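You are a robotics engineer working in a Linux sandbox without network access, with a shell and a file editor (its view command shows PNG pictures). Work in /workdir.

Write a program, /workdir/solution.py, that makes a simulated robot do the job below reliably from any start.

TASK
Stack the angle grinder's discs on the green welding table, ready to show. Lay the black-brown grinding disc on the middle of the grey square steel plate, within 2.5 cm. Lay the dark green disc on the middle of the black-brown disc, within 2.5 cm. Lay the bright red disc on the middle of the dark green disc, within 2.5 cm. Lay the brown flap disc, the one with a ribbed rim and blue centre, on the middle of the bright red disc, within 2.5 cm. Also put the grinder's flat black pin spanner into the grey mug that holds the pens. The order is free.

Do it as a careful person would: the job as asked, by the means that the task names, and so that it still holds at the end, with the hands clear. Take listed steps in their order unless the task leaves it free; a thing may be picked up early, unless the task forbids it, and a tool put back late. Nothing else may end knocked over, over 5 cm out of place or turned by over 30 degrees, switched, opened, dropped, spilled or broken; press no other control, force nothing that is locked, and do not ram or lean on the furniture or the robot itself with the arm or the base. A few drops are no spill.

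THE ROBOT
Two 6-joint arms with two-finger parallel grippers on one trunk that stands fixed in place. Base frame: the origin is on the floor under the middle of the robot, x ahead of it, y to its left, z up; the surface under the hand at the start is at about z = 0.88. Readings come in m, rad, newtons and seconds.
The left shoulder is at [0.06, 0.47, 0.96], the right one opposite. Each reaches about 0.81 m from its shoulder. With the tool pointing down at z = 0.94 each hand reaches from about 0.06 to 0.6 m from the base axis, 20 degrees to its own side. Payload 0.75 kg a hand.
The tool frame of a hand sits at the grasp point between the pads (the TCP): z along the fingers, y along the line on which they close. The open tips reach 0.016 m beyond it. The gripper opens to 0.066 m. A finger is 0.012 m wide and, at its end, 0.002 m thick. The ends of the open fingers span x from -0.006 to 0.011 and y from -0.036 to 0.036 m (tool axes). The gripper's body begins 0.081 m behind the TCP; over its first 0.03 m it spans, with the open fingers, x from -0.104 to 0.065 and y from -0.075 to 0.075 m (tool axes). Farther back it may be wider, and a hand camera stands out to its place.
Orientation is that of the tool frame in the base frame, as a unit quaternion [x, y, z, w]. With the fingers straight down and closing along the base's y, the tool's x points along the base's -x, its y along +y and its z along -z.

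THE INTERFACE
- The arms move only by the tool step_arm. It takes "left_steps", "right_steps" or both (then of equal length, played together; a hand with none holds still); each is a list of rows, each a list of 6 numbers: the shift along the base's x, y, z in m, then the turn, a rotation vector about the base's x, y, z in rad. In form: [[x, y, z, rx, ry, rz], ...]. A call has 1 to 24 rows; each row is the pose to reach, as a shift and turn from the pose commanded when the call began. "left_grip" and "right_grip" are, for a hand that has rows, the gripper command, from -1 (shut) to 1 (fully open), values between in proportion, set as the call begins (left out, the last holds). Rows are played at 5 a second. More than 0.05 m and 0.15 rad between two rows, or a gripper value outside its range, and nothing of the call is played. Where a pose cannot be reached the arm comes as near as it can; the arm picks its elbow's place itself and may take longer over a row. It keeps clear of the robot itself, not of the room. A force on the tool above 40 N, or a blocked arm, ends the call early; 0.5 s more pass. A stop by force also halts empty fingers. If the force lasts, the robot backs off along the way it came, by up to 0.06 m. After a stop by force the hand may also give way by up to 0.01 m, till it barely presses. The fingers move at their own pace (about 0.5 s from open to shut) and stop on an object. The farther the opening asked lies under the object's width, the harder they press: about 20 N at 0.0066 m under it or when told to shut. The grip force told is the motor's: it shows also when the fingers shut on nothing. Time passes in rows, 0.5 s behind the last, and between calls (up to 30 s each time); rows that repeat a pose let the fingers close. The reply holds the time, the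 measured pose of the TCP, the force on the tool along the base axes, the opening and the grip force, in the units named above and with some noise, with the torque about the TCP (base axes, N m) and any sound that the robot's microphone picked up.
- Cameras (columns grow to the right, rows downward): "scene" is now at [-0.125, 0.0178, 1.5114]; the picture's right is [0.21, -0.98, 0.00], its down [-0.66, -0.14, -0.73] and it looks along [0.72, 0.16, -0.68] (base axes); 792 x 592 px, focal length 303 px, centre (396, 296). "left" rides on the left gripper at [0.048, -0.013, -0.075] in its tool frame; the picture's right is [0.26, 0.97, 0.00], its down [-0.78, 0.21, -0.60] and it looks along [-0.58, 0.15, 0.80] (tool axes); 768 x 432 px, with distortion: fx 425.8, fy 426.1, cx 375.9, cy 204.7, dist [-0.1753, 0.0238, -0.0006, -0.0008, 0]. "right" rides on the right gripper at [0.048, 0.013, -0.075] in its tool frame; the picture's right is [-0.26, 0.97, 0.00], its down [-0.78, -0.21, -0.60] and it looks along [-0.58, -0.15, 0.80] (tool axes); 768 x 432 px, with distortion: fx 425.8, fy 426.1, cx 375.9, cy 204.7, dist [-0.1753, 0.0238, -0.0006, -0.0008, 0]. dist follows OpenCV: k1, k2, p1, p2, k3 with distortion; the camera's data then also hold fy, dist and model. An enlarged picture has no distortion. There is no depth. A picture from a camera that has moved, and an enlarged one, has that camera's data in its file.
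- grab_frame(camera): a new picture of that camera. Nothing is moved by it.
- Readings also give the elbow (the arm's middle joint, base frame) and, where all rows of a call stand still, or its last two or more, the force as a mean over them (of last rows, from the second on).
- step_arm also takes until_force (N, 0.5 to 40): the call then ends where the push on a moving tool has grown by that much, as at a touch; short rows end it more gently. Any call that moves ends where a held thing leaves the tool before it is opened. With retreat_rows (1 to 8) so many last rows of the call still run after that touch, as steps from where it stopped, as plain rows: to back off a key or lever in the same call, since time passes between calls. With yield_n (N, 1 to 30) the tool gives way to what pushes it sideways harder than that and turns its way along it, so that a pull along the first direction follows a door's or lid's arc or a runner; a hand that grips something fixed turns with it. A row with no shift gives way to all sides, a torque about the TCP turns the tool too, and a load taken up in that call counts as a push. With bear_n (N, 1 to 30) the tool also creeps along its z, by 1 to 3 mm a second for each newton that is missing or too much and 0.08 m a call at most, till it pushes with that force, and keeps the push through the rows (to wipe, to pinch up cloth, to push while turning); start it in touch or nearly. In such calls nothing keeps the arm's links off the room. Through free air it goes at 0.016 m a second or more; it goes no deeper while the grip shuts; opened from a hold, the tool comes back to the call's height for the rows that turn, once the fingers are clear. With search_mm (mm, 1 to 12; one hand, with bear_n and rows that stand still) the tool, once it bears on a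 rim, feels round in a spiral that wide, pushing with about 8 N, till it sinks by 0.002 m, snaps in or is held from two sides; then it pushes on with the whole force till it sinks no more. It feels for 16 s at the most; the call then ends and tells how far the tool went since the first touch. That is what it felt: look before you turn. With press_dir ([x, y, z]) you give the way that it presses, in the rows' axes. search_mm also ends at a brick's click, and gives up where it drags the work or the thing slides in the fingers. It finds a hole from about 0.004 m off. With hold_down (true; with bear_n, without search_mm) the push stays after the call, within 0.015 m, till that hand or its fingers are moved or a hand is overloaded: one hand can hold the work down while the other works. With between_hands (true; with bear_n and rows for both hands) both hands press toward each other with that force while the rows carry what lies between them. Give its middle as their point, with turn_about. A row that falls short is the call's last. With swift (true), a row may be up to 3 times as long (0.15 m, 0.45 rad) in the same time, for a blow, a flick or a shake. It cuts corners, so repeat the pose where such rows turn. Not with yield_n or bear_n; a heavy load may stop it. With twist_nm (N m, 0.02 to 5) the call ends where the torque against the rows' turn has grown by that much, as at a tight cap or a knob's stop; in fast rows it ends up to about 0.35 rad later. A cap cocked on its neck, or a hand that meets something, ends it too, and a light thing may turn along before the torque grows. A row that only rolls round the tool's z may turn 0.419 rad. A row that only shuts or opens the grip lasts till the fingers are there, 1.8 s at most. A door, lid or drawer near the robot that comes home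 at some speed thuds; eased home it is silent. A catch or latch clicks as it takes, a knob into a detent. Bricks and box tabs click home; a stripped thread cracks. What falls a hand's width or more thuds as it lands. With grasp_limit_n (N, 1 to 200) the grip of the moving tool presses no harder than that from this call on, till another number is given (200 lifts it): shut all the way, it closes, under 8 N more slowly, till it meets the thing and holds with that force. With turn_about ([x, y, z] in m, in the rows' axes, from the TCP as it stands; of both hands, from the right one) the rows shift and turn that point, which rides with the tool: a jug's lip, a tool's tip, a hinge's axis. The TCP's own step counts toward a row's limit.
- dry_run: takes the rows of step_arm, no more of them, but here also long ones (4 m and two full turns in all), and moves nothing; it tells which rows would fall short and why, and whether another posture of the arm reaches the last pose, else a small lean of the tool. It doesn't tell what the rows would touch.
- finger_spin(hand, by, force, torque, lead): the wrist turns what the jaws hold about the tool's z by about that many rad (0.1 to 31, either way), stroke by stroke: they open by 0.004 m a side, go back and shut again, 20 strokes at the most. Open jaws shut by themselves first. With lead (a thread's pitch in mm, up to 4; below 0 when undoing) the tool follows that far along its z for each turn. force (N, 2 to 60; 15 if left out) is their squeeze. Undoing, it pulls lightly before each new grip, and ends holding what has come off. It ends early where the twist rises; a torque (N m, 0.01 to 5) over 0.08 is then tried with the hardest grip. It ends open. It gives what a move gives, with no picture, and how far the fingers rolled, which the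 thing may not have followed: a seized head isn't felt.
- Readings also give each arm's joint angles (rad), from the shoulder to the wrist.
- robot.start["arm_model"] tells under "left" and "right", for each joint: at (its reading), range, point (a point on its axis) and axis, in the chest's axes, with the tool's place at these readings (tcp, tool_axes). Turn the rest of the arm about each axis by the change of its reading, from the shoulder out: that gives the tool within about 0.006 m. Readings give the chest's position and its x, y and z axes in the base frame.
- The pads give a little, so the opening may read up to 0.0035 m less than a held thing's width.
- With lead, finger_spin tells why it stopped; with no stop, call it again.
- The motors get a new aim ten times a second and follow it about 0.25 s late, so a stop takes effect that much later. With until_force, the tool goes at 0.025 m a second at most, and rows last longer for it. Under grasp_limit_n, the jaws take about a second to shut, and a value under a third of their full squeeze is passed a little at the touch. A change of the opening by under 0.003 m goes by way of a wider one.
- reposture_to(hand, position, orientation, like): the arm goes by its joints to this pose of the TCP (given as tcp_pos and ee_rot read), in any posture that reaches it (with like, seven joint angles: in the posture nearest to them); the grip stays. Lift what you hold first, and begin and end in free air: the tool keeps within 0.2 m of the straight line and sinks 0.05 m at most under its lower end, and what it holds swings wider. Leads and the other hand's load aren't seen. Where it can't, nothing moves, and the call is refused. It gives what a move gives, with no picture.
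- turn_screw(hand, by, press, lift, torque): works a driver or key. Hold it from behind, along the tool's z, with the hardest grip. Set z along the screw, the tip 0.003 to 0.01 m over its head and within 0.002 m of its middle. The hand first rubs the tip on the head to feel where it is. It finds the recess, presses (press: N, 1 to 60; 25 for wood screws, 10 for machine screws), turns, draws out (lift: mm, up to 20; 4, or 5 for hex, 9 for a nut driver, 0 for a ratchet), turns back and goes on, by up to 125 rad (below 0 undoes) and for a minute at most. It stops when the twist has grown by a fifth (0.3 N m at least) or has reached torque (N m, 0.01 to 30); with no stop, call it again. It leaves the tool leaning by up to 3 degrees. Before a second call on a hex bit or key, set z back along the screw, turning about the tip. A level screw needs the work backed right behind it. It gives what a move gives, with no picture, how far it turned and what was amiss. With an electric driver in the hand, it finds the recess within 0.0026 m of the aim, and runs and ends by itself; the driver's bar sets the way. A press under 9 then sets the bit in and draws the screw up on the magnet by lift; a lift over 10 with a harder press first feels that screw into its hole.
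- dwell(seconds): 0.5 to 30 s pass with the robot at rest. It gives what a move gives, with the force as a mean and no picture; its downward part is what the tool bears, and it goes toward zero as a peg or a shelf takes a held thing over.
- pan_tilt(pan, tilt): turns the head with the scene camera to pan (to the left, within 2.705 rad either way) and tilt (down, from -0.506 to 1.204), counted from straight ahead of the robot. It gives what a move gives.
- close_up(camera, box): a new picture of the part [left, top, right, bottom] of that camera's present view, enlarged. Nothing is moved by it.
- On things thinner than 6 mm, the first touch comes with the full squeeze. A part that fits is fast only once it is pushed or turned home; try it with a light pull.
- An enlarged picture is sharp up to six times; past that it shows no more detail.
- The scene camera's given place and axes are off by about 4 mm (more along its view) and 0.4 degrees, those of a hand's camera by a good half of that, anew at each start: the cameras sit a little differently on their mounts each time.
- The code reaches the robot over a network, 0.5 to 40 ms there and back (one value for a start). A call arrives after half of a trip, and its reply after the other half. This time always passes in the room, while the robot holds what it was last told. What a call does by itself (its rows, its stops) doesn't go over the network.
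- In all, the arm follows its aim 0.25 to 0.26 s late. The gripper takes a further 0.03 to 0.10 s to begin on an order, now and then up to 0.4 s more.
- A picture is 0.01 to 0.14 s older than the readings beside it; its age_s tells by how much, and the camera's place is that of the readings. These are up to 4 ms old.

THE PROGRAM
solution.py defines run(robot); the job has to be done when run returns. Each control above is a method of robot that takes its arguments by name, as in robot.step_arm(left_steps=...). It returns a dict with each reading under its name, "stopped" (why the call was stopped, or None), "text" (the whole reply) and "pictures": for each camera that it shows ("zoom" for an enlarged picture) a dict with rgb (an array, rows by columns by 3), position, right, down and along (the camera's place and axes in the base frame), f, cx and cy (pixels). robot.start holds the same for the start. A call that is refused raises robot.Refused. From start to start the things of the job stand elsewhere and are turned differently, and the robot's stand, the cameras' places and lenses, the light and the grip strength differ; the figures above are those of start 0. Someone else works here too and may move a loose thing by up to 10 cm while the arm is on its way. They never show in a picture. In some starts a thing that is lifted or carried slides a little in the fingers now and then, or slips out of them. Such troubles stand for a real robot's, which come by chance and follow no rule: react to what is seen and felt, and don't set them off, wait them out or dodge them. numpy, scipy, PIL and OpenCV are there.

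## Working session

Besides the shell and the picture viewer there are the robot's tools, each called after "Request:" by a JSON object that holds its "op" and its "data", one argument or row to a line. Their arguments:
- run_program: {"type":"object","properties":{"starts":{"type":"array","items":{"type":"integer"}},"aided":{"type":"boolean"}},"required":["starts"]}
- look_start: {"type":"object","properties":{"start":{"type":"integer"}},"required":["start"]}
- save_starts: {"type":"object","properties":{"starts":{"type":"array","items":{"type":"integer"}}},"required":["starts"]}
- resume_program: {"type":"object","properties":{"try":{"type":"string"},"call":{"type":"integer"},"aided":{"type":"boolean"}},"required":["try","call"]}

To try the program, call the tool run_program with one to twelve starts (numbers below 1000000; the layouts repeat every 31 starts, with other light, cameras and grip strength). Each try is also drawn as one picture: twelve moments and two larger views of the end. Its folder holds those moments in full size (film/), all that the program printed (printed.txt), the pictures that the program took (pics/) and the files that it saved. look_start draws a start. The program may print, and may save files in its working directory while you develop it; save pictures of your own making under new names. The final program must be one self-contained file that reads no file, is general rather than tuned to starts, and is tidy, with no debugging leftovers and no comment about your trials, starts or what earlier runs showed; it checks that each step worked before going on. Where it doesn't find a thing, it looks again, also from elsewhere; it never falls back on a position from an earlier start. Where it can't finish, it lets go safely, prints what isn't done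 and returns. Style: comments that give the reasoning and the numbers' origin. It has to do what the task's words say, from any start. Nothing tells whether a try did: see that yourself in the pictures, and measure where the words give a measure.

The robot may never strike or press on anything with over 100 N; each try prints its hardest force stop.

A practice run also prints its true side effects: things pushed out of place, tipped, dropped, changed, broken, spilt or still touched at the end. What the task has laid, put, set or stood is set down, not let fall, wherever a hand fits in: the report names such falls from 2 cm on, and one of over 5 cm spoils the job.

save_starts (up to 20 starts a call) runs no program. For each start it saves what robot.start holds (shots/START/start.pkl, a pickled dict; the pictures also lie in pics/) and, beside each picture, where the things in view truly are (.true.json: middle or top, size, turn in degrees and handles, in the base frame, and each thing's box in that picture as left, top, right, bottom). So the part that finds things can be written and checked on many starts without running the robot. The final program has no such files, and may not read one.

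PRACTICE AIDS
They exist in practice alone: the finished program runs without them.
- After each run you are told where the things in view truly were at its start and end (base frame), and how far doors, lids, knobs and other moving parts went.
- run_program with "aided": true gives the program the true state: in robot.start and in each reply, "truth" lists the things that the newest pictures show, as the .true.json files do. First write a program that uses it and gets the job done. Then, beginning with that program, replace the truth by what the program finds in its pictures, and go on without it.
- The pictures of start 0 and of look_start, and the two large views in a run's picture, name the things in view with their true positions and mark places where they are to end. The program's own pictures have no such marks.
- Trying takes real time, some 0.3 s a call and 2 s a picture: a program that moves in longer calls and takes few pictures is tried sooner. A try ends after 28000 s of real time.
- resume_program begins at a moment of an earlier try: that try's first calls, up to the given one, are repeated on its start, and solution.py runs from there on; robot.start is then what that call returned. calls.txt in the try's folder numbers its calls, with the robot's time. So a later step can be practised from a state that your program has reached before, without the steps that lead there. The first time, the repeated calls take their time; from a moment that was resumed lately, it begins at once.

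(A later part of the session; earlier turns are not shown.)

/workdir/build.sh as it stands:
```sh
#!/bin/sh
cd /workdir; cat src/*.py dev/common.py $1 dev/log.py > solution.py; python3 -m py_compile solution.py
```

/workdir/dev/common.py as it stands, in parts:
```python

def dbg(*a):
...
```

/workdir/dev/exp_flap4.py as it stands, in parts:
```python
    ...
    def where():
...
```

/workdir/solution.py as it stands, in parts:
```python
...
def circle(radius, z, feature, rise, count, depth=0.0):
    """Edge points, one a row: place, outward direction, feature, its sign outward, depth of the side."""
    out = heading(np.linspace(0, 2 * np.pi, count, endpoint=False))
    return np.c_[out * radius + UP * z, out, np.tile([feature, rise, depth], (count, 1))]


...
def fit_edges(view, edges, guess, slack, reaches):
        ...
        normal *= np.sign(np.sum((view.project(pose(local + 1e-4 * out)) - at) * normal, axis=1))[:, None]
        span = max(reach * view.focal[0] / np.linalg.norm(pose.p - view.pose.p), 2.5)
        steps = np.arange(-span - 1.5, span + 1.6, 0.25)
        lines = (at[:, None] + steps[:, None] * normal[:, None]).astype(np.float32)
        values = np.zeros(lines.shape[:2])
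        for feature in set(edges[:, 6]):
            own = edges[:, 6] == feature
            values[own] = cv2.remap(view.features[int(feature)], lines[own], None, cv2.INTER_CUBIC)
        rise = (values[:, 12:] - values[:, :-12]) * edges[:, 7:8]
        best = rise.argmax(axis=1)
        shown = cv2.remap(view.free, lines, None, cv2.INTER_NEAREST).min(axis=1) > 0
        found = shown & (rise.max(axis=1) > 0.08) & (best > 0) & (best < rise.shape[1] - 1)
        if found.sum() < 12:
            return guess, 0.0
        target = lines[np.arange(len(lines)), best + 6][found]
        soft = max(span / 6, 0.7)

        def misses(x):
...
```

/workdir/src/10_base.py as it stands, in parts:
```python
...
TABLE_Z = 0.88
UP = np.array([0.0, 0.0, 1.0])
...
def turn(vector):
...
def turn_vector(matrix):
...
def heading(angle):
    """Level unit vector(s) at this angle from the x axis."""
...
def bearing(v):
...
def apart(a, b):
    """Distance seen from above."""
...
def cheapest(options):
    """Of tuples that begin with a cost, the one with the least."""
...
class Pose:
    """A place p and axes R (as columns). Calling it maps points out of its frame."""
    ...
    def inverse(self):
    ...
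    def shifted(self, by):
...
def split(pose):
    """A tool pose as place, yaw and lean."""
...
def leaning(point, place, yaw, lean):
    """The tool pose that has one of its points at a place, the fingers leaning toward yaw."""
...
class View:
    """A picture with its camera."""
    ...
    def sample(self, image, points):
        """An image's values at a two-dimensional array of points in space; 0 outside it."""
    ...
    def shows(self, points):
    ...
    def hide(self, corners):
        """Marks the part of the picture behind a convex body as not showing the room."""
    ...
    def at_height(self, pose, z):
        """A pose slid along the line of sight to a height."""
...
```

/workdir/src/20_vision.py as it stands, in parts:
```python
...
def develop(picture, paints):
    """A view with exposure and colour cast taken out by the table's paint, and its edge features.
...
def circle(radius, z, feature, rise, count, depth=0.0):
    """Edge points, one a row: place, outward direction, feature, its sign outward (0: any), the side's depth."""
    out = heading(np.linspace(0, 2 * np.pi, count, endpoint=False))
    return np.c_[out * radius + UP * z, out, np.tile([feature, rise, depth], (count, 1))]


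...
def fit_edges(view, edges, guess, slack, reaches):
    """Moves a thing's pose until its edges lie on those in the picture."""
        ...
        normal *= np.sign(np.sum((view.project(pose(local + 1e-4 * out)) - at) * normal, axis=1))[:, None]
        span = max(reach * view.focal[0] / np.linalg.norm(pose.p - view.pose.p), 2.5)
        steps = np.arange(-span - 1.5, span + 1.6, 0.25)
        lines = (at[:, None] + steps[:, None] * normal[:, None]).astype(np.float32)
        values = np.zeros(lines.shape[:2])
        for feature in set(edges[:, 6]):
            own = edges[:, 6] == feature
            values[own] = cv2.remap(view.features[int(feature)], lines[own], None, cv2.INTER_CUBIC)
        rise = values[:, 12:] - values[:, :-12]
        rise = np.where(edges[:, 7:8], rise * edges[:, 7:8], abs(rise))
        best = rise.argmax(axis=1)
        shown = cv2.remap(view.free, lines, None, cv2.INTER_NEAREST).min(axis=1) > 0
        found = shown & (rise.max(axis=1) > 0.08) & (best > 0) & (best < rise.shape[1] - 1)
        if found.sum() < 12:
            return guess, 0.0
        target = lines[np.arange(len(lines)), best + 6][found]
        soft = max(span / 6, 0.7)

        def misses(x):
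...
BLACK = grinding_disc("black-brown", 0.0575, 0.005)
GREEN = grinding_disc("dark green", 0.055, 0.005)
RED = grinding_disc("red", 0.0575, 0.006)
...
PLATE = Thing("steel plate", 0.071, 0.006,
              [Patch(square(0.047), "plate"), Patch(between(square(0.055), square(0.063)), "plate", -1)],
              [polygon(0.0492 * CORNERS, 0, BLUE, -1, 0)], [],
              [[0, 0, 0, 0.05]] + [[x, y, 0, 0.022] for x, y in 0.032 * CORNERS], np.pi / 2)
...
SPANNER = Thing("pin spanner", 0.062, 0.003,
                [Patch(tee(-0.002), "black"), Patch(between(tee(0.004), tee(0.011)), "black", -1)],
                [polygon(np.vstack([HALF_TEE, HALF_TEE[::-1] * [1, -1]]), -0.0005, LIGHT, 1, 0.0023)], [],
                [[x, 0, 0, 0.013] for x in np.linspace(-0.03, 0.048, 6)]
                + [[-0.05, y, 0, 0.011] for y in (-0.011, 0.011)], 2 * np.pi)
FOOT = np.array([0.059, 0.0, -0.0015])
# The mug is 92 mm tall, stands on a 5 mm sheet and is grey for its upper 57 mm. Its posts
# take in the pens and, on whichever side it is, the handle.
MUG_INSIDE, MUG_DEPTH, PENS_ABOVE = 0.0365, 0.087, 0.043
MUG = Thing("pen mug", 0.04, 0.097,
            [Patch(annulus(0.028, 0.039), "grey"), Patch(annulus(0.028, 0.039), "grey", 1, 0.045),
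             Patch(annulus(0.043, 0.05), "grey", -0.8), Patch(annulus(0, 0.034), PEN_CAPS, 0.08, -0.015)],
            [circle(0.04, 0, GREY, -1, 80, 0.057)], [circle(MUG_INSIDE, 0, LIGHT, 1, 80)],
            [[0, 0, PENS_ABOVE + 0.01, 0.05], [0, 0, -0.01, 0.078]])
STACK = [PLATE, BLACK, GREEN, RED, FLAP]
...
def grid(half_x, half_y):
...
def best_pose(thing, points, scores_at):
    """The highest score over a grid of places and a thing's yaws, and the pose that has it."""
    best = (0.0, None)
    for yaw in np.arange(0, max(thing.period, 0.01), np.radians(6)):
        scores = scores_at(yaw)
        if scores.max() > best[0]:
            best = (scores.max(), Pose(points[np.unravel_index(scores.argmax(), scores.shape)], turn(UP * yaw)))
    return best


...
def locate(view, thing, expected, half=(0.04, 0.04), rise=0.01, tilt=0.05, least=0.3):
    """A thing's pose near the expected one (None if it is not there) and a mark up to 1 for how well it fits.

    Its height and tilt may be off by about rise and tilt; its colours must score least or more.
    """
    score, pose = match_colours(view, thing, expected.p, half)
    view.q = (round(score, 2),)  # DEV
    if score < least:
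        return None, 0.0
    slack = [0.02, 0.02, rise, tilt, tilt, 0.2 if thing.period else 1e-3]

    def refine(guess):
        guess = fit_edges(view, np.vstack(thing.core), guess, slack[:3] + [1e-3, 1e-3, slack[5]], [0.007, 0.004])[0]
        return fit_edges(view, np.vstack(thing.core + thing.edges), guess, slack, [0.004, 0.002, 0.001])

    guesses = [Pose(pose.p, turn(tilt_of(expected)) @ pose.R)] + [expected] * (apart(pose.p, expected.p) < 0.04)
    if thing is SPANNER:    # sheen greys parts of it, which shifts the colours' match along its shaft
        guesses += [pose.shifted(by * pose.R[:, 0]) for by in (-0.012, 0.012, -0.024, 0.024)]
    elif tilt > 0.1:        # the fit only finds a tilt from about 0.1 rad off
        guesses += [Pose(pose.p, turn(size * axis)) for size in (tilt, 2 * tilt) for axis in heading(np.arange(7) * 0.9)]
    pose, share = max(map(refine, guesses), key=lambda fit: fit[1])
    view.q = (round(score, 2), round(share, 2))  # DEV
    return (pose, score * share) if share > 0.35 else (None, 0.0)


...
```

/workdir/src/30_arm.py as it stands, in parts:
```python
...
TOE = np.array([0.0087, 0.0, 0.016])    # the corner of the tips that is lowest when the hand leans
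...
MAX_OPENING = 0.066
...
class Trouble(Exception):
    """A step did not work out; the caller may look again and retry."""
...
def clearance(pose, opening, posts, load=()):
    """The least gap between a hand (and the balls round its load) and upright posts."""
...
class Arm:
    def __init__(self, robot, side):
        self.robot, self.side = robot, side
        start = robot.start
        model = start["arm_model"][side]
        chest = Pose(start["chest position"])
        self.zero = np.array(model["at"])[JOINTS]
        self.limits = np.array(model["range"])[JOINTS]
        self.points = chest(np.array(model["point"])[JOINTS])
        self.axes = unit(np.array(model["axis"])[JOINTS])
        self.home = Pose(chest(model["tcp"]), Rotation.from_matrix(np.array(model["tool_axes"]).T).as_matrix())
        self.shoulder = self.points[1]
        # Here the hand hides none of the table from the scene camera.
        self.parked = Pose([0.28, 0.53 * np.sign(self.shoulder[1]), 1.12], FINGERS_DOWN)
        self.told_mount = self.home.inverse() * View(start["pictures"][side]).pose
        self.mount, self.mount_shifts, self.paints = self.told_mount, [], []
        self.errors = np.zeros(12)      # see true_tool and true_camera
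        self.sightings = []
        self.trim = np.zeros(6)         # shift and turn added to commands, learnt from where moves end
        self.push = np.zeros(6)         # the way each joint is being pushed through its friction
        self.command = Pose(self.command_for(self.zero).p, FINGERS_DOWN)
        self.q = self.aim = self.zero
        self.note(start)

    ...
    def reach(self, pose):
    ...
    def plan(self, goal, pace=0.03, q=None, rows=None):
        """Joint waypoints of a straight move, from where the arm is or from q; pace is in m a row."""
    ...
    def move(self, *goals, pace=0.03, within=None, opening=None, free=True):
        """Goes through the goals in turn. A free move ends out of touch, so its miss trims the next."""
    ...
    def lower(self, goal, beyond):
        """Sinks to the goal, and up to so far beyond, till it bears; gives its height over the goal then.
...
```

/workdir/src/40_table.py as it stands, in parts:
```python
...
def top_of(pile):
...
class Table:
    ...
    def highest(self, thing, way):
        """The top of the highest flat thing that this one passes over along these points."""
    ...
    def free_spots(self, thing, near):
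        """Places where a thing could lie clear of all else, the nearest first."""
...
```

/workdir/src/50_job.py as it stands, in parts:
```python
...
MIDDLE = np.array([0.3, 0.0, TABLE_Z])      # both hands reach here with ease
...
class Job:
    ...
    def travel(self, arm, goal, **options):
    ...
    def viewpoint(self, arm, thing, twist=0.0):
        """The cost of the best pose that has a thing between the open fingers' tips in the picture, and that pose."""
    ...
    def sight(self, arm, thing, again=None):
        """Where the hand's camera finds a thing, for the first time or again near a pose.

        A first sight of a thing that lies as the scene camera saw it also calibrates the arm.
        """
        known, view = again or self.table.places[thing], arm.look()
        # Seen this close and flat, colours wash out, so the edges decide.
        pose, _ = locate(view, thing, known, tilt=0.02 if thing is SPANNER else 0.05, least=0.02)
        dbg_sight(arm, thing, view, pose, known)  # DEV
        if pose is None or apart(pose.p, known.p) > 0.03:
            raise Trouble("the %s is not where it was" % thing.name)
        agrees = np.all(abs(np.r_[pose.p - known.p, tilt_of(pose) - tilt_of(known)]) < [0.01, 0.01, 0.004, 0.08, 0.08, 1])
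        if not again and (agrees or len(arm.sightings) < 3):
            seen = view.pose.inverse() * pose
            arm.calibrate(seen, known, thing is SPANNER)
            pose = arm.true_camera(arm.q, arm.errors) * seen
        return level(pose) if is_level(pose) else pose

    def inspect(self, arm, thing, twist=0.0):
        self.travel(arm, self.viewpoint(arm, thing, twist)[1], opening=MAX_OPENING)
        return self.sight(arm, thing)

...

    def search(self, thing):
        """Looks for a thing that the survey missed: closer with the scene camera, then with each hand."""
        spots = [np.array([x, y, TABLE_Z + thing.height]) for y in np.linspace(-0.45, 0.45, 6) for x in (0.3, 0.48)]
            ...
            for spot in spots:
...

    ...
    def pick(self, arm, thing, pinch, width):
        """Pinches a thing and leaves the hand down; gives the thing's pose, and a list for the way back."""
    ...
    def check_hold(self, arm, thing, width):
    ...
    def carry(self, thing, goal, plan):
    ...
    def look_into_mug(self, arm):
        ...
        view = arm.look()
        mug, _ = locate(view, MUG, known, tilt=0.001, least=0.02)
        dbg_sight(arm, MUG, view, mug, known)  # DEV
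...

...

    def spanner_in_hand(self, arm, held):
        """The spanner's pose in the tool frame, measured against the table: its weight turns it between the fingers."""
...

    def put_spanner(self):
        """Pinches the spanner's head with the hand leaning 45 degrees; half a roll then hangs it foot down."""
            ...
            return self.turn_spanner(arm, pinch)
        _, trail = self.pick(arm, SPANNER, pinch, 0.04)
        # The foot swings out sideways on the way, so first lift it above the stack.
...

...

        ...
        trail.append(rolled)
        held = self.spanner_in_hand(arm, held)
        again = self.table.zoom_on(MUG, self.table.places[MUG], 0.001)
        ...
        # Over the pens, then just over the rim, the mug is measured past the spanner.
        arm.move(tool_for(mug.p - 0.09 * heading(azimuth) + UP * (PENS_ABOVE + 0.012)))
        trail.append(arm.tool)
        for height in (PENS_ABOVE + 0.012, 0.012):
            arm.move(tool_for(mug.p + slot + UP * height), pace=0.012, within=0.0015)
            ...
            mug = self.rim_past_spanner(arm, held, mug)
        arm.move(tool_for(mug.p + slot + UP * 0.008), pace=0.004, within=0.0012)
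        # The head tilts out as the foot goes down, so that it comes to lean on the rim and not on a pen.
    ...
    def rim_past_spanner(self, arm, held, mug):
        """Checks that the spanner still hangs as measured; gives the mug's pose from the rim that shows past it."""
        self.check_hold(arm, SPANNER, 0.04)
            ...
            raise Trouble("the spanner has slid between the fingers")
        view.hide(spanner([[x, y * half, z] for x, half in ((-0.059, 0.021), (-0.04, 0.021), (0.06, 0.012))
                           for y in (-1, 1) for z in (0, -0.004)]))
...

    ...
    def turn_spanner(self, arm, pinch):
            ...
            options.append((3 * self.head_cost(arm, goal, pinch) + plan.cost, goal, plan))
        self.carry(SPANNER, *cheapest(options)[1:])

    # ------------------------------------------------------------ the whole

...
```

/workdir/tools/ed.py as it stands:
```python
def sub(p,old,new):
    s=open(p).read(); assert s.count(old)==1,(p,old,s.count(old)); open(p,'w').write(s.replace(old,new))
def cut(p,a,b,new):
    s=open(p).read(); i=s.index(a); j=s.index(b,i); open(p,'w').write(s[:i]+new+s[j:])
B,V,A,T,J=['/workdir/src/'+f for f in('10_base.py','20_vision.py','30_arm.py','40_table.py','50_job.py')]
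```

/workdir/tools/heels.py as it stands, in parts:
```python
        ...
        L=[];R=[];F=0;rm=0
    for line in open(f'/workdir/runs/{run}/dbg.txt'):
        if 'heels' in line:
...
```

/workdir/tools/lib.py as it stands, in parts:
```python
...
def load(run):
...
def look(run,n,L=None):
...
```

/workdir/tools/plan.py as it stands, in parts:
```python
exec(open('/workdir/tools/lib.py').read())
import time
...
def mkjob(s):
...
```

```bash
cd /workdir && cat > /tmp/t.py <<'EOF'
exec(open('/workdir/tools/lib.py').read())
import re,time
pinch = leaning(TOE, np.array([-0.052, 0, -SPANNER.height]), 0, np.pi / 4); h0=pinch.inverse()
E0=SPANNER.core[0].copy(); E0=E0[E0[:,0]>-0.058]; tips=pinch(TOE); E0[:,:3]-=tips
E=E0.copy(); E[:,7]=0
for d in sorted(glob.glob('/workdir/runs/02[057]_*')):
    run=os.path.basename(d); L=load(run)
    for l in open(d+'/dbg.txt'):
        if 'in hand' in l or 'still' in l:
            n=int(re.match(r'\[(\d+)',l).group(1)); v=look(run,n,L); v.pose=pinch.shifted(-tips)*v.mount
            if 'in hand' in l:
                fits=[fit_edges(v,E0,Pose([0,0,0],turn([0,s,0])),[.005,.001,.0004,.02,.15,.03],[.007,.004,.002,.001]) for s in (0,.12,-.12,.25,.4,.6)]
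                held,sh=max(fits,key=lambda f:f[1]-.3*np.linalg.norm(turn_vector(f[0].R)))
                print('\n',run[1:].replace('start',''),*['%d'%(f[1]*100) for f in fits],(held.p*1e3)[[0,2]].round(1),((held(FOOT-tips)-FOOT+tips)*1e3).round(0),end=' ')
            else:
                fits=[fit_edges(v,E,held.shifted(s*held.R[:,0]),[.004,.0002,.0002,.002,.004,.002],[.0015,.001]) for s in (0,.005,.01)]
                p,sh=max(fits,key=lambda f:f[1])
                print('|',*['%d'%(f[1]*100) for f in fits],((p(FOOT-tips)-held(FOOT-tips))*1e3).round(0),end=' ')
EOF
python3 /tmp/t.py
```

```text
 20_1 100 100 100 100 47 84 [ 2.  -0.5] [ 2. -2. -2.] | 75 71 69 [0. 0. 0.] | 61 60 61 [0. 0. 0.] 
 20_12 98 98 98 98 45 40 [ 2.2 -0.5] [ 2. -1. -3.] | 68 52 51 [3. 1. 0.] | 64 67 65 [4. 0. 0.] 
 20_9 97 97 97 97 95 45 [ 1.1 -1.1] [ 1. -2. -8.] | 60 73 76 [ 6.  1. -1.] | 67 73 68 [ 3.  1. -0.] 
 25_12 98 98 98 98 78 72 [ 4.8 -0.5] [ 5. -0. -3.] | 57 59 44 [1. 0. 0.] | 50 58 63 [ 9.  0. -0.] 
 25_14 98 98 98 98 48 95 [ 1.2 -0.8] [ 1. -3. -1.] | 77 77 74 [-1.  0.  0.] | 64 64 48 [-1.  0.  1.] 
 25_2 98 98 98 98 97 67 [ 0.4 -0.9] [ 0. -2. -1.] | 57 57 42 [-0.  0.  0.] | 72 73 69 [0. 0. 0.] 
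 25_3 100 100 100 100 67 29 [ 1.6 -0.5] [ 2. -4. -2.] | 68 68 65 [0. 0. 0.] | 67 67 67 [ 0. -0.  0.] 
 25_6 100 98 100 98 77 20 [ 0.1 -0.2] [ 0. -2. -1.] | 73 76 73 [-1.  0.  1.] | 51 53 35 [-1. -0.  0.] 
 27_10 100 100 100 100 71 79 [ 0.3 -0.5] [ 0. -1. -1.] | 77 75 71 [0. 0. 0.] | 85 86 80 [ 0.  0. -0.] 
 27_11 98 98 98 98 97 55 [-0.1 -0.9] [-0. -1. -2.] | 47 46 35 [-0. -0.  0.] | 31 31 35 [0. 0. 0.] 
 27_11 98 98 100 100 36 39 [-0.6 -1. ] [-1. -0. -3.] | 56 57 45 [0. 0. 0.] | 47 46 47 [-0.  0.  0.] 
 27_13 97 97 97 97 98 25 [ 1.  -0.4] [1. 1. 0.] | 52 52 38 [-0.  0.  0.] | 47 57 52 [-1.  0.  0.] 
 27_15 97 97 97 97 70 51 [ 1.1 -0.6] [ 1. -2. -1.] | 67 69 68 [0. 0. 0.] | 44 40 39 [-1.  0.  0.] 
 27_15 97 97 97 97 94 53 [ 1.2 -0.7] [ 1. -1. -1.] | 72 75 76 [0. 0. 0.] | 61 61 60 [-1.  1.  0.] 
 27_16 97 97 97 97 73 91 [ 4.  -1.2] [ 4.  0. -8.] | 51 51 41 [-0.  0.  1.] | 80 79 79 [4. 0. 1.] 
 27_17 100 100 100 100 42 44 [ 1.2 -0.4] [ 1. -1. -2.] | 73 75 73 [0. 0. 0.] | 69 71 63 [1. 0. 0.] 
 27_19 100 100 100 100 98 13 [ 1.1 -0.7] [ 1. -2. -1.] | 72 71 67 [-0.  0.  0.] | 56 56 51 [-1.  0.  0.] 
 27_31 100 100 100 100 41 0 [ 0.7 -0.6] [ 1. -3. -1.] | 100 100 94 [-0.  0.  0.] | 98 97 94 [-0.  0.  0.] 
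 27_43 98 97 98 97 86 42 [ 1.1 -0.7] [ 1.  0. -2.] | 46 44 44 [0. 0. 0.] | 63 61 55 [-1.  0.  1.] 
 27_45 98 98 98 98 48 93 [ 0.9 -0.6] [ 1. -1.  0.] | 67 64 53 [0. 0. 0.] | 63 63 57 [-1.  0.  0.] 
 27_5 100 100 100 100 94 45 [ 0.8 -0.5] [ 1. -3. -1.] | 77 77 68 [0. 0. 0.] | 65 67 73 [ 3.  0. -0.] 
 27_7 97 98 98 98 49 20 [ 1.9 -0.6] [ 2. -2. -1.] | 81 84 81 [-0.  0.  0.] | 59 59 53 [-1.  0.  0.] 
```

```bash
cd /workdir && cat > /tmp/e.py <<'EOF'
exec(open('/workdir/tools/ed.py').read())
sub(V,'''        rise = values[:, 12:] - values[:, :-12]
        rise = np.where(edges[:, 7:8], rise * edges[:, 7:8], abs(rise))
''','''        rise = (values[:, 12:] - values[:, :-12]) * edges[:, 7:8]
''')
sub(V,'''feature, its sign outward (0: any), the side's depth."""''','''feature, its sign outward, depth of the side."""''')
cut(J,'    def spanner_in_hand(','    def put_spanner','''    def spanner_in_hand(self, arm, pinch):
        """The spanner's pose in the tool frame, measured against the table: it may slide, or turn about the tips."""
        self.check_hold(arm, SPANNER, HEAD)
        view, tips = arm.look(), Pose(pinch(TOE))
        view.pose = tips.inverse() * pinch * arm.mount
        outline = SPANNER.core[0]
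        edges = outline[outline[:, 0] > -0.058] - np.r_[tips.p, np.zeros(6)]    # the head's end shines
        fits = [fit_edges(view, edges, Pose(np.zeros(3), turn([0, sag, 0])), [0.005, 0.001, 4e-4, 0.02, 0.15, 0.03],
                          [0.007, 0.004, 0.002, 0.001]) for sag in (0, -0.12, 0.25, 0.4, 0.6)]
        # Turned edge-on to the camera, the outline fits any straight edge, so the lesser turn is preferred.
        pose, share = max(fits, key=lambda fit: fit[1] - 0.3 * np.linalg.norm(turn_vector(fit[0].R)))
        dbg("  in hand", [round(f[1], 2) for f in fits], (pose.p * 1e3).round(1), np.degrees(turn_vector(pose.R)).round(1))  # DEV
        if share < 0.7:
            raise Trouble("the spanner hangs askew")
        return pinch.inverse() * tips * pose * tips.inverse()

''')
sub(J,'''        pinch = leaning(TOE, np.array([-0.052, 0, -SPANNER.height]), 0, np.pi / 4)
''','''        # The tips take the head 4 mm from its lower edge, which leaves it 12 mm to slide.
        pinch = leaning(TOE, np.array([-0.047, 0, -SPANNER.height]), 0, np.pi / 4)
''')
sub(J,'self.pick(arm, SPANNER, pinch, 0.04)','self.pick(arm, SPANNER, pinch, HEAD)')
sub(J,'held = self.spanner_in_hand(arm, held)','held = self.spanner_in_hand(arm, pinch)')
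cut(J,'''        """Checks that the spanner still hangs as measured''','''        view.hide(spanner(''','''        """Checks that the spanner is still held; gives the mug's pose from the rim that shows past it."""
        self.check_hold(arm, SPANNER, HEAD)
        view = arm.look()
        spanner = arm.tool * held
''')
sub(J,'UP * (PENS_ABOVE + 0.012)))','UP * (PENS_ABOVE + 0.018)))')
sub(J,'for height in (PENS_ABOVE + 0.012, 0.012):','for height in (PENS_ABOVE + 0.018, 0.016):')
sub(J,'slot + UP * 0.008), pace=0.004','slot + UP * 0.012), pace=0.004')
sub(V,'''FOOT = np.array([0.059, 0.0, -0.0015])
''','''FOOT, HEAD = np.array([0.059, 0.0, -0.0015]), 0.04     # the middle of the foot, the width of the head
''')
cut(J,'''        self.carry(SPANNER, *cheapest(options)[1:])''','''    # ------------------------------------------------------------ the whole''','''        cost, goal, plan = cheapest(options)
        if cost < 12:
            self.carry(SPANNER, goal, plan)
        else:
            self.fetch_spanner()

    def fetch_spanner(self):
        """Draws the spanner into the open with the finger tips on it, from where no hand can pinch it."""
        # It may lie on the 5 mm sheet under the mug, so it is taken to be half of that up.
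        place = self.table.scene.at_height(self.table.places[SPANNER], top_of([SPANNER]) + 0.0025)
        spots = [spot for spot in self.table.free_spots(SPANNER, np.r_[MIDDLE[0] + 0.06, place.p[1:]])[:200]
                 if self.table.highest(SPANNER, np.linspace(place.p, spot, 12)[4:]) == TABLE_Z]
        posts, options = self.table.posts(without=[SPANNER]), [(np.inf, None, None)]
        posts = posts[posts[:, 3] < 0.07]       # the leaning fingers pass under the mug's handle
        for arm, spot, x, lean, turned in product(self.arms, spots[:1], (-0.05, -0.02, 0.015, 0.045),
                                                  (0.4, 0.6, 0.8), (-0.5, 0, 0.5)):
            pose = leaning(TOE, place([x, 0, 0]), bearing(place.p - arm.shoulder) + turned, lean)
            cost = arm.cost(pose, 0, posts) + arm.cost(pose.shifted(spot - place.p), 0, posts)
            options.append((cost - 30 * min(clearance(pose, 0, self.table.posts([MUG])), 0.02), arm, pose))
        cost, arm, pose = cheapest(options)
        dbg(" fetch", cost, arm and (arm.side, split(pose), spots[0]))  # DEV
        if cost == np.inf:
            raise Trouble("no hand gets to the spanner")
        above = pose.shifted(UP * 0.012)
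        self.travel(arm, above.shifted(-0.07 * pose.R[:, 2]), opening=0.004)
        arm.move(above, pace=0.012, within=0.002)
        arm.lower(pose, 0.006)
        # Aimed 6 mm deep, the soft arm presses with about 8 N.
        arm.move(pose.shifted(-UP * 0.006), pose.shifted(spots[0] - place.p - UP * 0.006), pace=0.01, free=False)

''')
# edges decide
sub(V,'''    best = (0.0, None)
    for yaw''','''    best = (-np.inf, None)
    for yaw''')
sub(V,'''    if thing is SPANNER:    # sheen''','''    if least == 0:          # the fit only finds edges from 7 mm off
        guesses += [expected.shifted(0.011 * way) for way in (0, *heading(np.arange(6) * np.pi / 3))]
    if thing is SPANNER:    # sheen''')
sub(J,'else 0.05, least=0.02)','else 0.05, least=0)')
sub(J,'tilt=0.001, least=0.02)','tilt=0.001, least=0)')
cut(J,'    def inspect(','    def search(','''    def inspect(self, arm, thing, twist=None):
        if twist is None:       # from another side at each try, as sheen may hide a thing from one
            twist = 0.4 * (self.tries[thing] % 3 - 1)
        self.travel(arm, self.viewpoint(arm, thing, twist)[1], opening=MAX_OPENING)
        return self.sight(arm, thing)

    def calibrate(self, arm):
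        """Shows the hand three flat things, with the wrist turned a different way for each."""
        things = sorted(self.table.seen & set(STACK), key=lambda t: apart(self.table.places[t].p, arm.shoulder))
        things = [t for t in things if self.viewpoint(arm, t)[0] < 6] * 5
        # Each new try skips the thing at which the last one failed.
        for thing, twist in list(zip(things[self.tries[arm] - 1:], (0.8, -0.4, 0.4)))[len(arm.sightings):]:
            self.inspect(arm, thing, -twist * np.sign(arm.shoulder[1]))

''')
EOF
python3 /tmp/e.py; cat dev/exp_lean.py; cat > /tmp/t.py <<'EOF'
exec(open('/workdir/tools/lib.py').read())
import time
for n in (8,13,32):
    v=look('027_start43',n); t0=time.time()
    k=Pose([.343,.314,.885]); p,m=locate(v,BLACK,k,least=0); print(v.q,p and (p.p-k.p),time.time()-t0)
    if p:
        for r in (.015,.04):
            c=np.median(v.sample(v.colour,p(r*heading([np.arange(60)*.1])))[0],axis=0)+.03; print(np.log(c[[0,2]]/c[1]),c[1])
EOF
python3 /tmp/t.py
```

```text
def setup(self):
    T=self.table
    for t,p in zip(STACK,((474,82,6),(471,83,11),(471,83,16),(470,80,22))): T.places[t]=Pose(np.array(p)/1e3+UP*.88)
    T.covered={PLATE,BLACK,GREEN}; T.handled=STACK[1:]; self.tries[SPANNER]=99
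resumed('020_start12',186,setup)
(0.09, 0.84) [0.0043 0.0035 0.0006] 0.22686266899108887
[-0.1813  0.0013] 2.338834
[-0.1926  0.1274] 1.2181323
(0.1, 0.88) [0.0039 0.0038 0.0013] 0.20744824409484863
[-0.152   0.0002] 2.3413665
[-0.1923  0.1243] 1.2440331
(0.08, 0.97) [0.0038 0.0028 0.0021] 0.17010927200317383
[-0.2099  0.0295] 2.272702
[-0.1675  0.1227] 1.1443028
```

```bash
cd /workdir && ls shots | sort -n | tr '\n' ' '; ls tools; cat > /tmp/t.py <<'EOF'
exec(open('/workdir/tools/lib.py').read())
v=look('027_start43',8); print(np.median(v.rgb[250:330,380:480].reshape(-1,3),axis=0), np.median(v.colour[250:330,380:480].reshape(-1,3),axis=0))
R={c:[] for c in('scene','left','right')}
for s in sorted(map(int,os.listdir('/workdir/shots'))):
    st=pickle.load(open(f'/workdir/shots/{s}/start.pkl','rb'))
    for c in R:
        v=View(st['pictures'][c]); pts=grid(.07,.45)[::3,::3]+[.38,0,.88]
        col=v.sample(cv2.GaussianBlur(v.rgb,(0,0),.8),pts)[v.shows(pts)]; r,g,b=col.T; col=col[2*g>1.1*(r+b+8)]; r,g,b=np.median(col,axis=0)
        R[c].append([s,(r-b)/g,2*g/(r+b+8),g,np.mean(abs(col[:,0]-col[:,2])<.14*col[:,1])])
for c in R:
    a=np.array(R[c]); print(c,np.percentile(a[:,1:],[0,5,50,95,100],axis=0).T.round(2).tolist())
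EOF
python3 /tmp/t.py
```

```text
0 1 2 3 4 5 6 7 8 9 10 11 12 13 14 15 16 17 18 19 droopfit.py
ed.py
flapfit.py
geo.py
heels.py
lib.py
mont.py
patch.py
plan.py
show.py
sq.py
stiff.py
sum.sh
tau.py
tips.py
[ 92. 136. 128.] [0.8406 1.2325 1.1656]
scene [[-0.05, -0.05, 0.02, 0.07, 0.07], [1.14, 1.14, 1.15, 1.17, 1.18], [90.36, 98.08, 110.86, 121.43, 132.47], [0.95, 0.96, 0.98, 0.99, 0.99]]
left [[-0.07, -0.03, 0.02, 0.07, 0.08], [1.13, 1.14, 1.15, 1.17, 1.18], [106.63, 108.72, 135.87, 162.82, 165.64], [0.9, 0.91, 1.0, 1.0, 1.0]]
right [[-0.02, -0.02, 0.04, 0.1, 0.1], [1.12, 1.12, 1.15, 1.16, 1.17], [92.31, 94.08, 120.9, 130.23, 135.84], [0.93, 0.93, 0.97, 1.0, 1.0]]
```

```bash
cd /workdir && cat > /tmp/e.py <<'EOF'
exec(open('/workdir/tools/ed.py').read())
sub(A,'''        self.told_mount = self.home.inverse() * View(start["pictures"][side]).pose
        self.mount, self.mount_shifts, self.paints = self.told_mount, [], []
''','''        self.mount_shifts, self.paints = [], []
        self.mount = self.told_mount = self.home.inverse() * develop(start["pictures"][side], self.paints).pose
''')
EOF
python3 /tmp/e.py; cat > dev/exp_fetch.py <<'EOF'
def setup(self):
    T=self.table
    for t,z in zip(STACK,(6,11,16,22)): T.places[t]=Pose(np.array([*PXY,z])/1e3+UP*.88)
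    T.covered={PLATE,BLACK,GREEN,RED}; T.handled=STACK[1:]+[SPANNER]
EOF
echo "PXY=(480,9); resumed('027_start16',206,setup)" > /tmp/r.py; ./build.sh "dev/resume.py dev/exp_fetch.py /tmp/r.py"
```

```text
(no output)
```

Request:
{"op": "resume_program", "data": {
  "try": "027_start16",
  "call": 206
}}

```text
start 16: the program ran to its end; ended at 474 s after 85 calls; force stops 0; side effects: none; picture: runs/028_start16/film.png
truly, at the start (base frame, m): worn grinding disc middle [0.338, 0.425, 0.882], turned -110.0 degrees; square steel plate middle [0.489, 0.011, 0.883], turned -170.0 degrees; green grinding disc middle [0.349, 0.064, 0.882], turned -94.0 degrees; red grinding disc middle [0.453, -0.304, 0.883], turned 101.0 degrees; flap disc middle [0.438, 0.237, 0.885], turned -19.0 degrees; pin spanner middle [0.431, -0.08, 0.881], turned -90.0 degrees; pen mug middle [0.615, -0.193, 0.931], turned -90.0 degrees; blue paint pen middle [0.594, -0.155, 0.955], turned -85.0 degrees; green paint pen middle [0.607, -0.159, 0.95], turned -85.0 degrees; yellow paint pen middle [0.619, -0.192, 0.95], turned -85.0 degrees
truly, at the end (base frame, m): worn grinding disc middle [0.489, 0.012, 0.888], turned -126.0 degrees; square steel plate middle [0.489, 0.011, 0.883], turned -170.0 degrees; green grinding disc middle [0.489, 0.012, 0.893], turned -81.0 degrees; red grinding disc middle [0.49, 0.011, 0.899], turned 115.0 degrees; flap disc middle [0.49, 0.014, 0.907], turned -32.0 degrees; pin spanner middle [0.587, -0.183, 0.949], turned 106.0 degrees; pen mug middle [0.615, -0.193, 0.931], turned -90.0 degrees
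truly, parts that move: gun trigger slides from 0 (shut) to 5 (open) mm: -0 at the start, -0 to -0 on the way, -0 at the end; earth clamp lever turns from 0 (shut) to 22 (open) degrees: -0 at the start, -0 to -0 on the way, -0 at the end; wire speed dial turns from 0 (shut) to 270 (open) degrees: 135 at the start, 135 to 135 on the way, 135 at the end; volts dial turns from 0 (shut) to 270 (open) degrees: 0 at the start, 0 to 0 on the way, 0 at the end; welder power switch turns from 0 (shut) to 46 (open) degrees: -0 at the start, -0 to -0 on the way, -0 at the end
Done: the four discs are stacked on the plate and the pin spanner stands in the mug.
```

```bash
cd /workdir; grep -v -E "under|mount|survey|hold" runs/028_start16/dbg.txt | sed 's/stee.*flap([0-9,]*)//' | cut -c1-150 | head -70; echo "PXY=(441,-6); resumed('027_start31',214,setup)" > /tmp/r.py; ./build.sh "dev/resume.py dev/exp_fetch.py /tmp/r.py"
```

```text
[5]   places  pin (579,-259,3) pen (605,-176,97)
[7]   see left flap disc (0.62, 0.75) [9.9 2.1 7.1] [1.7 2.2]
[9]   see left flap disc (0.78, 0.78) [ 0.8 -0.  -2.1] [ 0.7 -0.3]
[11]   see left flap disc (0.64, 0.78) [-0.1  0.7  0.1] [-0.3  0. ]
[14]   see right flap disc (0.81, 0.77) [11.4  1.6  6.7] [ 2.1 -2.6]
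[16]   see right flap disc (0.85, 0.79) [ 1.4 -2.5 -3.2] [1.1 0.8]
[18]   see right flap disc (0.81, 0.78) [ 0.1  0.4 -0.1] [ 0. -0.]
[22]   places  pin (579,-259,3) pen (605,-176,97)
[22] STEP pin spanner 1
[24]   see right pen mug (0.3, 0.87) [0.9 0.  0.3] [ 0. -0.]
[24]   rim hidden 0.0
[24]   slot 28.176880571952086 (0.011172663097969939, 0.3346997062422973, array([-0.0217, -0.0076, -0.    ])) 90
[25]  fetch -0.2129490816571783 ('right', array([ 0.5993, -0.3041,  0.9036,  0.8882,  0.4656, -0.3785,  0.    ]), array([ 0.36 , -0.26 ,  0.883]))
[28]    lower 1.0 2.0 [3.5 0.8 6. ]
[29]    lower -1.0 0.8 [-10.   -0.1   2.5]
[30]    lower -3.0 0.7 [-4.9 -1.1  7.2]
[31]    lower -5.0 1.0 [-2.5 -1.4  8.7]
[40]   places  pin (421,-264,3) pen (605,-176,97)
[40] STEP pin spanner 2
[42]   see right pen mug (0.29, 0.86) [ 1.  -0.3  0.3] [ 0. -0.]
[42]   rim hidden 0.0
[42]   slot 28.149619152619287 (0.011172663097969939, 0.3342239047161731, array([-0.0217, -0.0075, -0.    ])) 92
[45]   see right pin spanner (0.93, 0.96) [-0.2 -0.9  1.1] [0.5 0.8]
[50]   see right pin spanner (0.77, 0.94) [ 1.3 -1.9 -2.8] [ 0.4 -0.4]
[52]    lower 1.0 1.7 [ 1.9 -2.4  7. ]
[53]    lower -1.0 -0.3 [ 1.5 -1.1  7.4]
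[54]    lower -3.0 -0.6 [-1.   0.5 10. ]
[55]    lower -5.0 -0.4 [-3.2 -2.3 13. ]
[56]   touch pin spanner lean 0.79 -0.4
[60]   in hand [0.99, 0.99, 0.99, 0.62, 0.81] [ 0.8 -0.  -0.9] [-0.1  0.6  0.6]
[65]   rim 0.86 [-1.1  0.7 -1.7]
[69]   rim 0.64 [ 0.2 -0.2 -1.4]
[72]   in 0.012 [-0.3  0.2 -1.5] [19.  10.8  5. ]
[73]   in 0.045 [-0.5  0.   0.9] [19.9 10.6  2.3]
[74]   in 0.07 [-1.  -0.2  0.4] [13.6  8.3  1.4]
[75]   in 0.087 [-1.1  0.4  4.4] [2.7 2.2 5.7]
[81]   see right pen mug (0.23, 0.71) [ 1.3 -1.  -0.2] [-0. -0.]
[81]   rim hidden 0.029845130209103034
[85]   places  pin ?(421,-264,3) pen (605,-176,97)
```

Request:
{"op": "resume_program", "data": {
  "try": "027_start31",
  "call": 214
}}

```text
start 31: the program ran to its end; ended at 513 s after 86 calls; force stops 0; side effects: none; picture: runs/029_start31/film.png
truly, at the start (base frame, m): worn grinding disc middle [0.375, 0.391, 0.882], turned 13.0 degrees; square steel plate middle [0.444, -0.003, 0.883], turned -90.0 degrees; green grinding disc middle [0.32, -0.05, 0.882], turned -90.0 degrees; red grinding disc middle [0.369, -0.281, 0.883], turned -18.0 degrees; flap disc middle [0.311, 0.108, 0.885], turned 80.0 degrees; pin spanner middle [0.381, -0.13, 0.881], turned -90.0 degrees; pen mug middle [0.565, -0.243, 0.931], turned -90.0 degrees; blue paint pen middle [0.544, -0.205, 0.955], turned -85.0 degrees; green paint pen middle [0.557, -0.209, 0.95], turned -85.0 degrees; yellow paint pen middle [0.569, -0.243, 0.95], turned -85.0 degrees; gun hose middle [0.631, 0.084, 0.928]; earth lead middle [0.607, 0.123, 0.892]
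truly, at the end (base frame, m): worn grinding disc middle [0.442, -0.004, 0.888], turned 0.0 degrees; square steel plate middle [0.444, -0.003, 0.883], turned -90.0 degrees; green grinding disc middle [0.442, -0.007, 0.893], turned -122.0 degrees; red grinding disc middle [0.439, -0.003, 0.899], turned -14.0 degrees; flap disc middle [0.44, -0.003, 0.907], turned 76.0 degrees; pin spanner middle [0.517, -0.197, 0.901], turned 70.0 degrees; pen mug middle [0.565, -0.243, 0.931], turned -90.0 degrees; yellow paint pen middle [0.569, -0.242, 0.95], turned -85.0 degrees; blue paint pen middle [0.545, -0.205, 0.955], turned -85.0 degrees
truly, parts that move: gun trigger slides from 0 (shut) to 5 (open) mm: -0 at the start, -0 to -0 on the way, -0 at the end; earth clamp lever turns from 0 (shut) to 22 (open) degrees: -0 at the start, -0 to -0 on the way, -0 at the end; wire speed dial turns from 0 (shut) to 270 (open) degrees: 135 at the start, 135 to 135 on the way, 135 at the end; volts dial turns from 0 (shut) to 270 (open) degrees: 0 at the start, 0 to 0 on the way, 0 at the end; welder power switch turns from 0 (shut) to 46 (open) degrees: -0 at the start, -0 to -0 on the way, -0 at the end
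Not done: the pin spanner was not seen in the mug.
```

```bash
cd /workdir && grep -E "fetch|TROUBLE|places" runs/029_start31/dbg.txt | sed 's/stee.*flap([0-9,]*)//' | cut -c1-150 | head -6; cat > /tmp/t.py <<'EOF'
exec(open('/workdir/tools/lib.py').read())
v=look('027_start31',215); p,m=locate(v,SPANNER,Pose([.535,-.205,.883]),tilt=.01); p=v.at_height(p,.8855)
for x in (-.05,-.02,.015,.045,.055): q=p([x,0,0]); print(x,q,apart(q,[.563,-.227]))
EOF
python3 /tmp/t.py
```

```text
[5]   places stee*(441,-5,6) blac*(441,-5,11) dark*(441,-5,16) red *(441,-5,22) flap(438,-5,33) pin (535,-205,3) pen (563,-227,97)
[22]   places stee*(441,-5,6) blac*(441,-5,11) dark*(441,-5,16) red *(441,-5,22) flap(438,-5,33) pin (535,-205,3) pen (563,-227,97)
[26]  fetch inf None
[26] TROUBLE no hand gets to the spanner
[29]   places stee*(441,-5,6) blac*(441,-5,11) dark*(441,-5,16) red *(441,-5,22) flap(438,-5,33) pin (535,-205,3) pen (563,-227,97)
[32]  fetch inf None
-0.05 [ 0.5534 -0.1594  0.8859] 0.06824455969061413
-0.02 [ 0.5409 -0.1867  0.8857] 0.04596114849178475
0.015 [ 0.5263 -0.2185  0.8854] 0.03765941838297101
0.045 [ 0.5138 -0.2458  0.8851] 0.052659997442482884
0.055 [ 0.5096 -0.2548  0.885 ] 0.06020517250600915
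```

```bash
cd /workdir && cat > /tmp/e.py <<'EOF'
exec(open('/workdir/tools/ed.py').read())
sub(J,'''        posts, options = self.table.posts(without=[SPANNER]), [(np.inf, None, None)]
        posts = posts[posts[:, 3] < 0.07]       # the leaning fingers pass under the mug's handle
''','''        # Of the mug only its body counts: the leaning fingers pass under the handle.
        posts = np.vstack([self.table.posts(STACK), [*self.table.places[MUG].p + UP * PENS_ABOVE, MUG.radius + 0.003]])
        options = [(np.inf, None, None)]
''')
sub(J,'(-0.05, -0.02, 0.015, 0.045)','(-0.05, -0.02, 0.015, 0.05)')
EOF
python3 /tmp/e.py; ./build.sh "dev/resume.py dev/exp_fetch.py /tmp/r.py"
```

```text
(no output)
```

Request:
{"op": "resume_program", "data": {
  "try": "027_start31",
  "call": 214
}}

```text
start 31: the program ran to its end; ended at 513 s after 85 calls; force stops 0; side effects: none; picture: runs/030_start31/film.png
truly, at the start (base frame, m): worn grinding disc middle [0.375, 0.391, 0.882], turned 13.0 degrees; square steel plate middle [0.444, -0.003, 0.883], turned -90.0 degrees; green grinding disc middle [0.32, -0.05, 0.882], turned -90.0 degrees; red grinding disc middle [0.369, -0.281, 0.883], turned -18.0 degrees; flap disc middle [0.311, 0.108, 0.885], turned 80.0 degrees; pin spanner middle [0.381, -0.13, 0.881], turned -90.0 degrees; pen mug middle [0.565, -0.243, 0.931], turned -90.0 degrees; blue paint pen middle [0.544, -0.205, 0.955], turned -85.0 degrees; green paint pen middle [0.557, -0.209, 0.95], turned -85.0 degrees; yellow paint pen middle [0.569, -0.243, 0.95], turned -85.0 degrees; gun hose middle [0.631, 0.084, 0.928]; earth lead middle [0.607, 0.123, 0.892]
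truly, at the end (base frame, m): worn grinding disc middle [0.442, -0.004, 0.888], turned 0.0 degrees; square steel plate middle [0.444, -0.003, 0.883], turned -90.0 degrees; green grinding disc middle [0.442, -0.007, 0.893], turned -122.0 degrees; red grinding disc middle [0.439, -0.003, 0.899], turned -14.0 degrees; flap disc middle [0.44, -0.003, 0.907], turned 76.0 degrees; pin spanner middle [0.517, -0.197, 0.901], turned 70.0 degrees; pen mug middle [0.565, -0.243, 0.931], turned -90.0 degrees; yellow paint pen middle [0.569, -0.242, 0.95], turned -85.0 degrees; blue paint pen middle [0.545, -0.205, 0.955], turned -85.0 degrees
truly, parts that move: gun trigger slides from 0 (shut) to 5 (open) mm: -0 at the start, -0 to -0 on the way, -0 at the end; earth clamp lever turns from 0 (shut) to 22 (open) degrees: -0 at the start, -0 to -0 on the way, -0 at the end; wire speed dial turns from 0 (shut) to 270 (open) degrees: 135 at the start, 135 to 135 on the way, 135 at the end; volts dial turns from 0 (shut) to 270 (open) degrees: 0 at the start, 0 to 0 on the way, 0 at the end
Not done: the pin spanner was not seen in the mug.
```

```bash
cd /workdir && grep -E "fetch|TROUBLE" runs/030_start31/dbg.txt | head -3; cat > /tmp/t.py <<'EOF'
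import sys; sys.argv=sys.argv[:1]
exec(open('/workdir/tools/plan.py').read().split("if __name__")[0])
j=mkjob(0); T=j.table
for u,d in zip(STACK,STACK[1:]): T.places[d]=Pose(T.places[u].p+UP*d.height)
v=look('027_start31',215); p,m=locate(v,SPANNER,Pose([.535,-.205,.883]),tilt=.01); place=v.at_height(p,.8855); T.places[SPANNER]=place
spots = [spot for spot in T.free_spots(SPANNER, np.r_[MIDDLE[0] + 0.06, place.p[1:]])[:200] if T.highest(SPANNER, np.linspace(place.p, spot, 12)[4:]) == TABLE_Z]; print(spots[:1], T.places[MUG].p)
posts = np.vstack([T.posts(STACK), [*T.places[MUG].p + UP * PENS_ABOVE, MUG.radius + 0.003]])
for arm,x,lean,turned in product(j.arms,(-.05,.05),(.8,),(-.5,0,.5)):
    pose = leaning(TOE, place([x, 0, 0]), bearing(place.p - arm.shoulder) + turned, lean)
    print(arm.side,x,turned,arm.reach(pose),clearance(pose,0,posts),arm.cost(pose,0,posts),arm.cost(pose.shifted(spots[0]-place.p),0,posts))
EOF
python3 /tmp/t.py
```

```text
[26]  fetch inf None
[26] TROUBLE no hand gets to the spanner
[34]  fetch inf None
[array([ 0.36 , -0.2  ,  0.883])] [ 0.565 -0.225  0.977]
left -0.05 -0.5 0.6828098978521284 -0.0029754522980594694 inf 4.009169808581609
left -0.05 0 0.6564705834036593 -0.003811943259786975 inf 2.8724211020774075
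left -0.05 0.5 0.6737269694043776 -0.0067389739962438605 inf inf
left 0.05 -0.5 0.7237382082613952 -0.026797190981312634 inf inf
left 0.05 0 0.7064005108093737 -0.01830607311416496 inf inf
left 0.05 0.5 0.7322010116077698 -0.014001374269687547 inf inf
right -0.05 -0.5 0.47002232930636534 -0.010933142931594447 inf 0.49762235555845824
right -0.05 0 0.4421496174633523 -0.03167034711054697 inf 0.06847202807666747
right -0.05 0.5 0.4609997774133555 -0.035 inf 0.05360981133445696
right 0.05 -0.5 0.3819674417308531 -0.011368140620337478 inf 0.472109802642978
right 0.05 0 0.3630728681546252 -0.010569406449280443 inf 1.5388832345032653
right 0.05 0.5 0.3928095235783248 -0.011953488788717673 inf 1.0464003497889094
```

```bash
cd /workdir && sed -i 's/(0.4, 0.6, 0.8), (-0.5, 0, 0.5)/(0.4, 0.6, 0.75, 0.88), (-0.5, 0, 0.5)/' src/50_job.py && ./build.sh "dev/resume.py dev/exp_fetch.py /tmp/r.py"
```

```text
(no output)
```

Request:
{"op": "resume_program", "data": {
  "try": "027_start31",
  "call": 214
}}

```text
start 31: the program ran to its end; ended at 700 s after 188 calls; force stops 0; side effects: none; picture: runs/031_start31/film.png
truly, at the start (base frame, m): worn grinding disc middle [0.375, 0.391, 0.882], turned 13.0 degrees; square steel plate middle [0.444, -0.003, 0.883], turned -90.0 degrees; green grinding disc middle [0.32, -0.05, 0.882], turned -90.0 degrees; red grinding disc middle [0.369, -0.281, 0.883], turned -18.0 degrees; flap disc middle [0.311, 0.108, 0.885], turned 80.0 degrees; pin spanner middle [0.381, -0.13, 0.881], turned -90.0 degrees; pen mug middle [0.565, -0.243, 0.931], turned -90.0 degrees; blue paint pen middle [0.544, -0.205, 0.955], turned -85.0 degrees; green paint pen middle [0.557, -0.209, 0.95], turned -85.0 degrees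; yellow paint pen middle [0.569, -0.243, 0.95], turned -85.0 degrees; gun hose middle [0.631, 0.084, 0.928]; earth lead middle [0.607, 0.123, 0.892]
truly, at the end (base frame, m): worn grinding disc middle [0.442, -0.004, 0.888], turned 0.0 degrees; square steel plate middle [0.444, -0.003, 0.883], turned -90.0 degrees; green grinding disc middle [0.442, -0.007, 0.893], turned -122.0 degrees; red grinding disc middle [0.439, -0.003, 0.899], turned -14.0 degrees; flap disc middle [0.44, -0.003, 0.907], turned 76.0 degrees; pin spanner middle [0.365, -0.197, 0.881], turned 140.0 degrees; pen mug middle [0.565, -0.243, 0.931], turned -90.0 degrees; yellow paint pen middle [0.569, -0.242, 0.95], turned -85.0 degrees; blue paint pen middle [0.545, -0.205, 0.955], turned -85.0 degrees
truly, parts that move: gun trigger slides from 0 (shut) to 5 (open) mm: -0 at the start, -0 to -0 on the way, -0 at the end; earth clamp lever turns from 0 (shut) to 22 (open) degrees: -0 at the start, -0 to -0 on the way, -0 at the end; wire speed dial turns from 0 (shut) to 270 (open) degrees: 135 at the start, 135 to 135 on the way, 135 at the end; volts dial turns from 0 (shut) to 270 (open) degrees: 0 at the start, 0 to 0 on the way, 0 at the end
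Not done: the pin spanner was not seen in the mug.
```

```bash
cd /workdir && grep -E "STEP|fetch|TROUBLE|places|carry|touch|see right pin" runs/031_start31/dbg.txt | sed 's/stee.*flap([0-9,-]*)//' | cut -c1-160 | head -40
```

```text
[5]   places  pin (535,-205,3) pen (563,-227,97)
[22]   places  pin (535,-205,3) pen (563,-227,97)
[22] STEP pin spanner 1
[25]  fetch 11.479202738386357 ('right', array([ 0.5059, -0.2538,  0.9024,  0.5112,  0.4305, -0.7675,  0.    ]), array([ 0.36 , -0.2  ,  0.883]))
[31] TROUBLE the right hand cannot reach there
[38]   places  pin (520,-197,3) pen (563,-227,97)
[38] STEP pin spanner 2
[42]  fetch 1.3583485552980346 ('right', array([ 0.5285, -0.1508,  0.9024,  0.0375,  0.033 , -0.8794,  0.    ]), array([ 0.36 , -0.2  ,  0.883]))
[58]   places  pin (520,-197,3) pen (563,-227,97)
[58] STEP pin spanner 3
[62]  fetch 1.2926359330733115 ('right', array([ 0.5277, -0.1507,  0.9024,  0.0377,  0.0332, -0.8794,  0.    ]), array([ 0.36 , -0.2  ,  0.883]))
[77]   places  pin (517,-197,3) pen (563,-227,97)
[77] STEP pin spanner 4
[80]  fetch 1.1735368406668152 ('right', array([ 0.5244, -0.1502,  0.9024,  0.0403,  0.0354, -0.8793,  0.    ]), array([ 0.36 , -0.2  ,  0.883]))
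[94]   places  pin (517,-197,3) pen (563,-227,97)
[94] STEP pin spanner 5
[97]  fetch 1.1571487153011102 ('right', array([ 0.5239, -0.15  ,  0.9024,  0.0408,  0.0359, -0.8793,  0.    ]), array([ 0.36 , -0.2  ,  0.883]))
[111]   places  pin (516,-197,3) pen (563,-227,97)
[111] STEP pin spanner 6
[114]  fetch 1.1401511448493866 ('right', array([ 0.5229, -0.15  ,  0.9024,  0.0413,  0.0363, -0.8793,  0.    ]), array([ 0.36 , -0.2  ,  0.883]))
[128]   places  pin (512,-200,3) pen (563,-227,97)
[128] STEP pin spanner 7
[131]  fetch 0.9957078825650864 ('right', array([ 0.488 , -0.2478,  0.9024,  0.0411,  0.0361, -0.8793,  0.    ]), array([ 0.36 , -0.2  ,  0.883]))
[148]   places  pin (478,-199,3) pen (563,-227,97)
[148] STEP pin spanner 8
[151]  fetch -0.22793945063962223 ('right', array([ 0.4506, -0.2447,  0.9036,  0.5765,  0.3271, -0.503 ,  0.    ]), array([ 0.36 , -0.2  ,  0.883]))
[168]   places  pin (372,-203,3) pen (563,-227,97)
[168] STEP pin spanner 9
[172]  fetch -0.5997909034430076 ('right', array([ 0.3613, -0.2137,  0.9036,  0.711 ,  0.261 , -0.3031,  0.    ]), array([ 0.36 , -0.2  ,  0.883]))
[188]   places  pin (363,-198,3) pen (563,-227,97)
```

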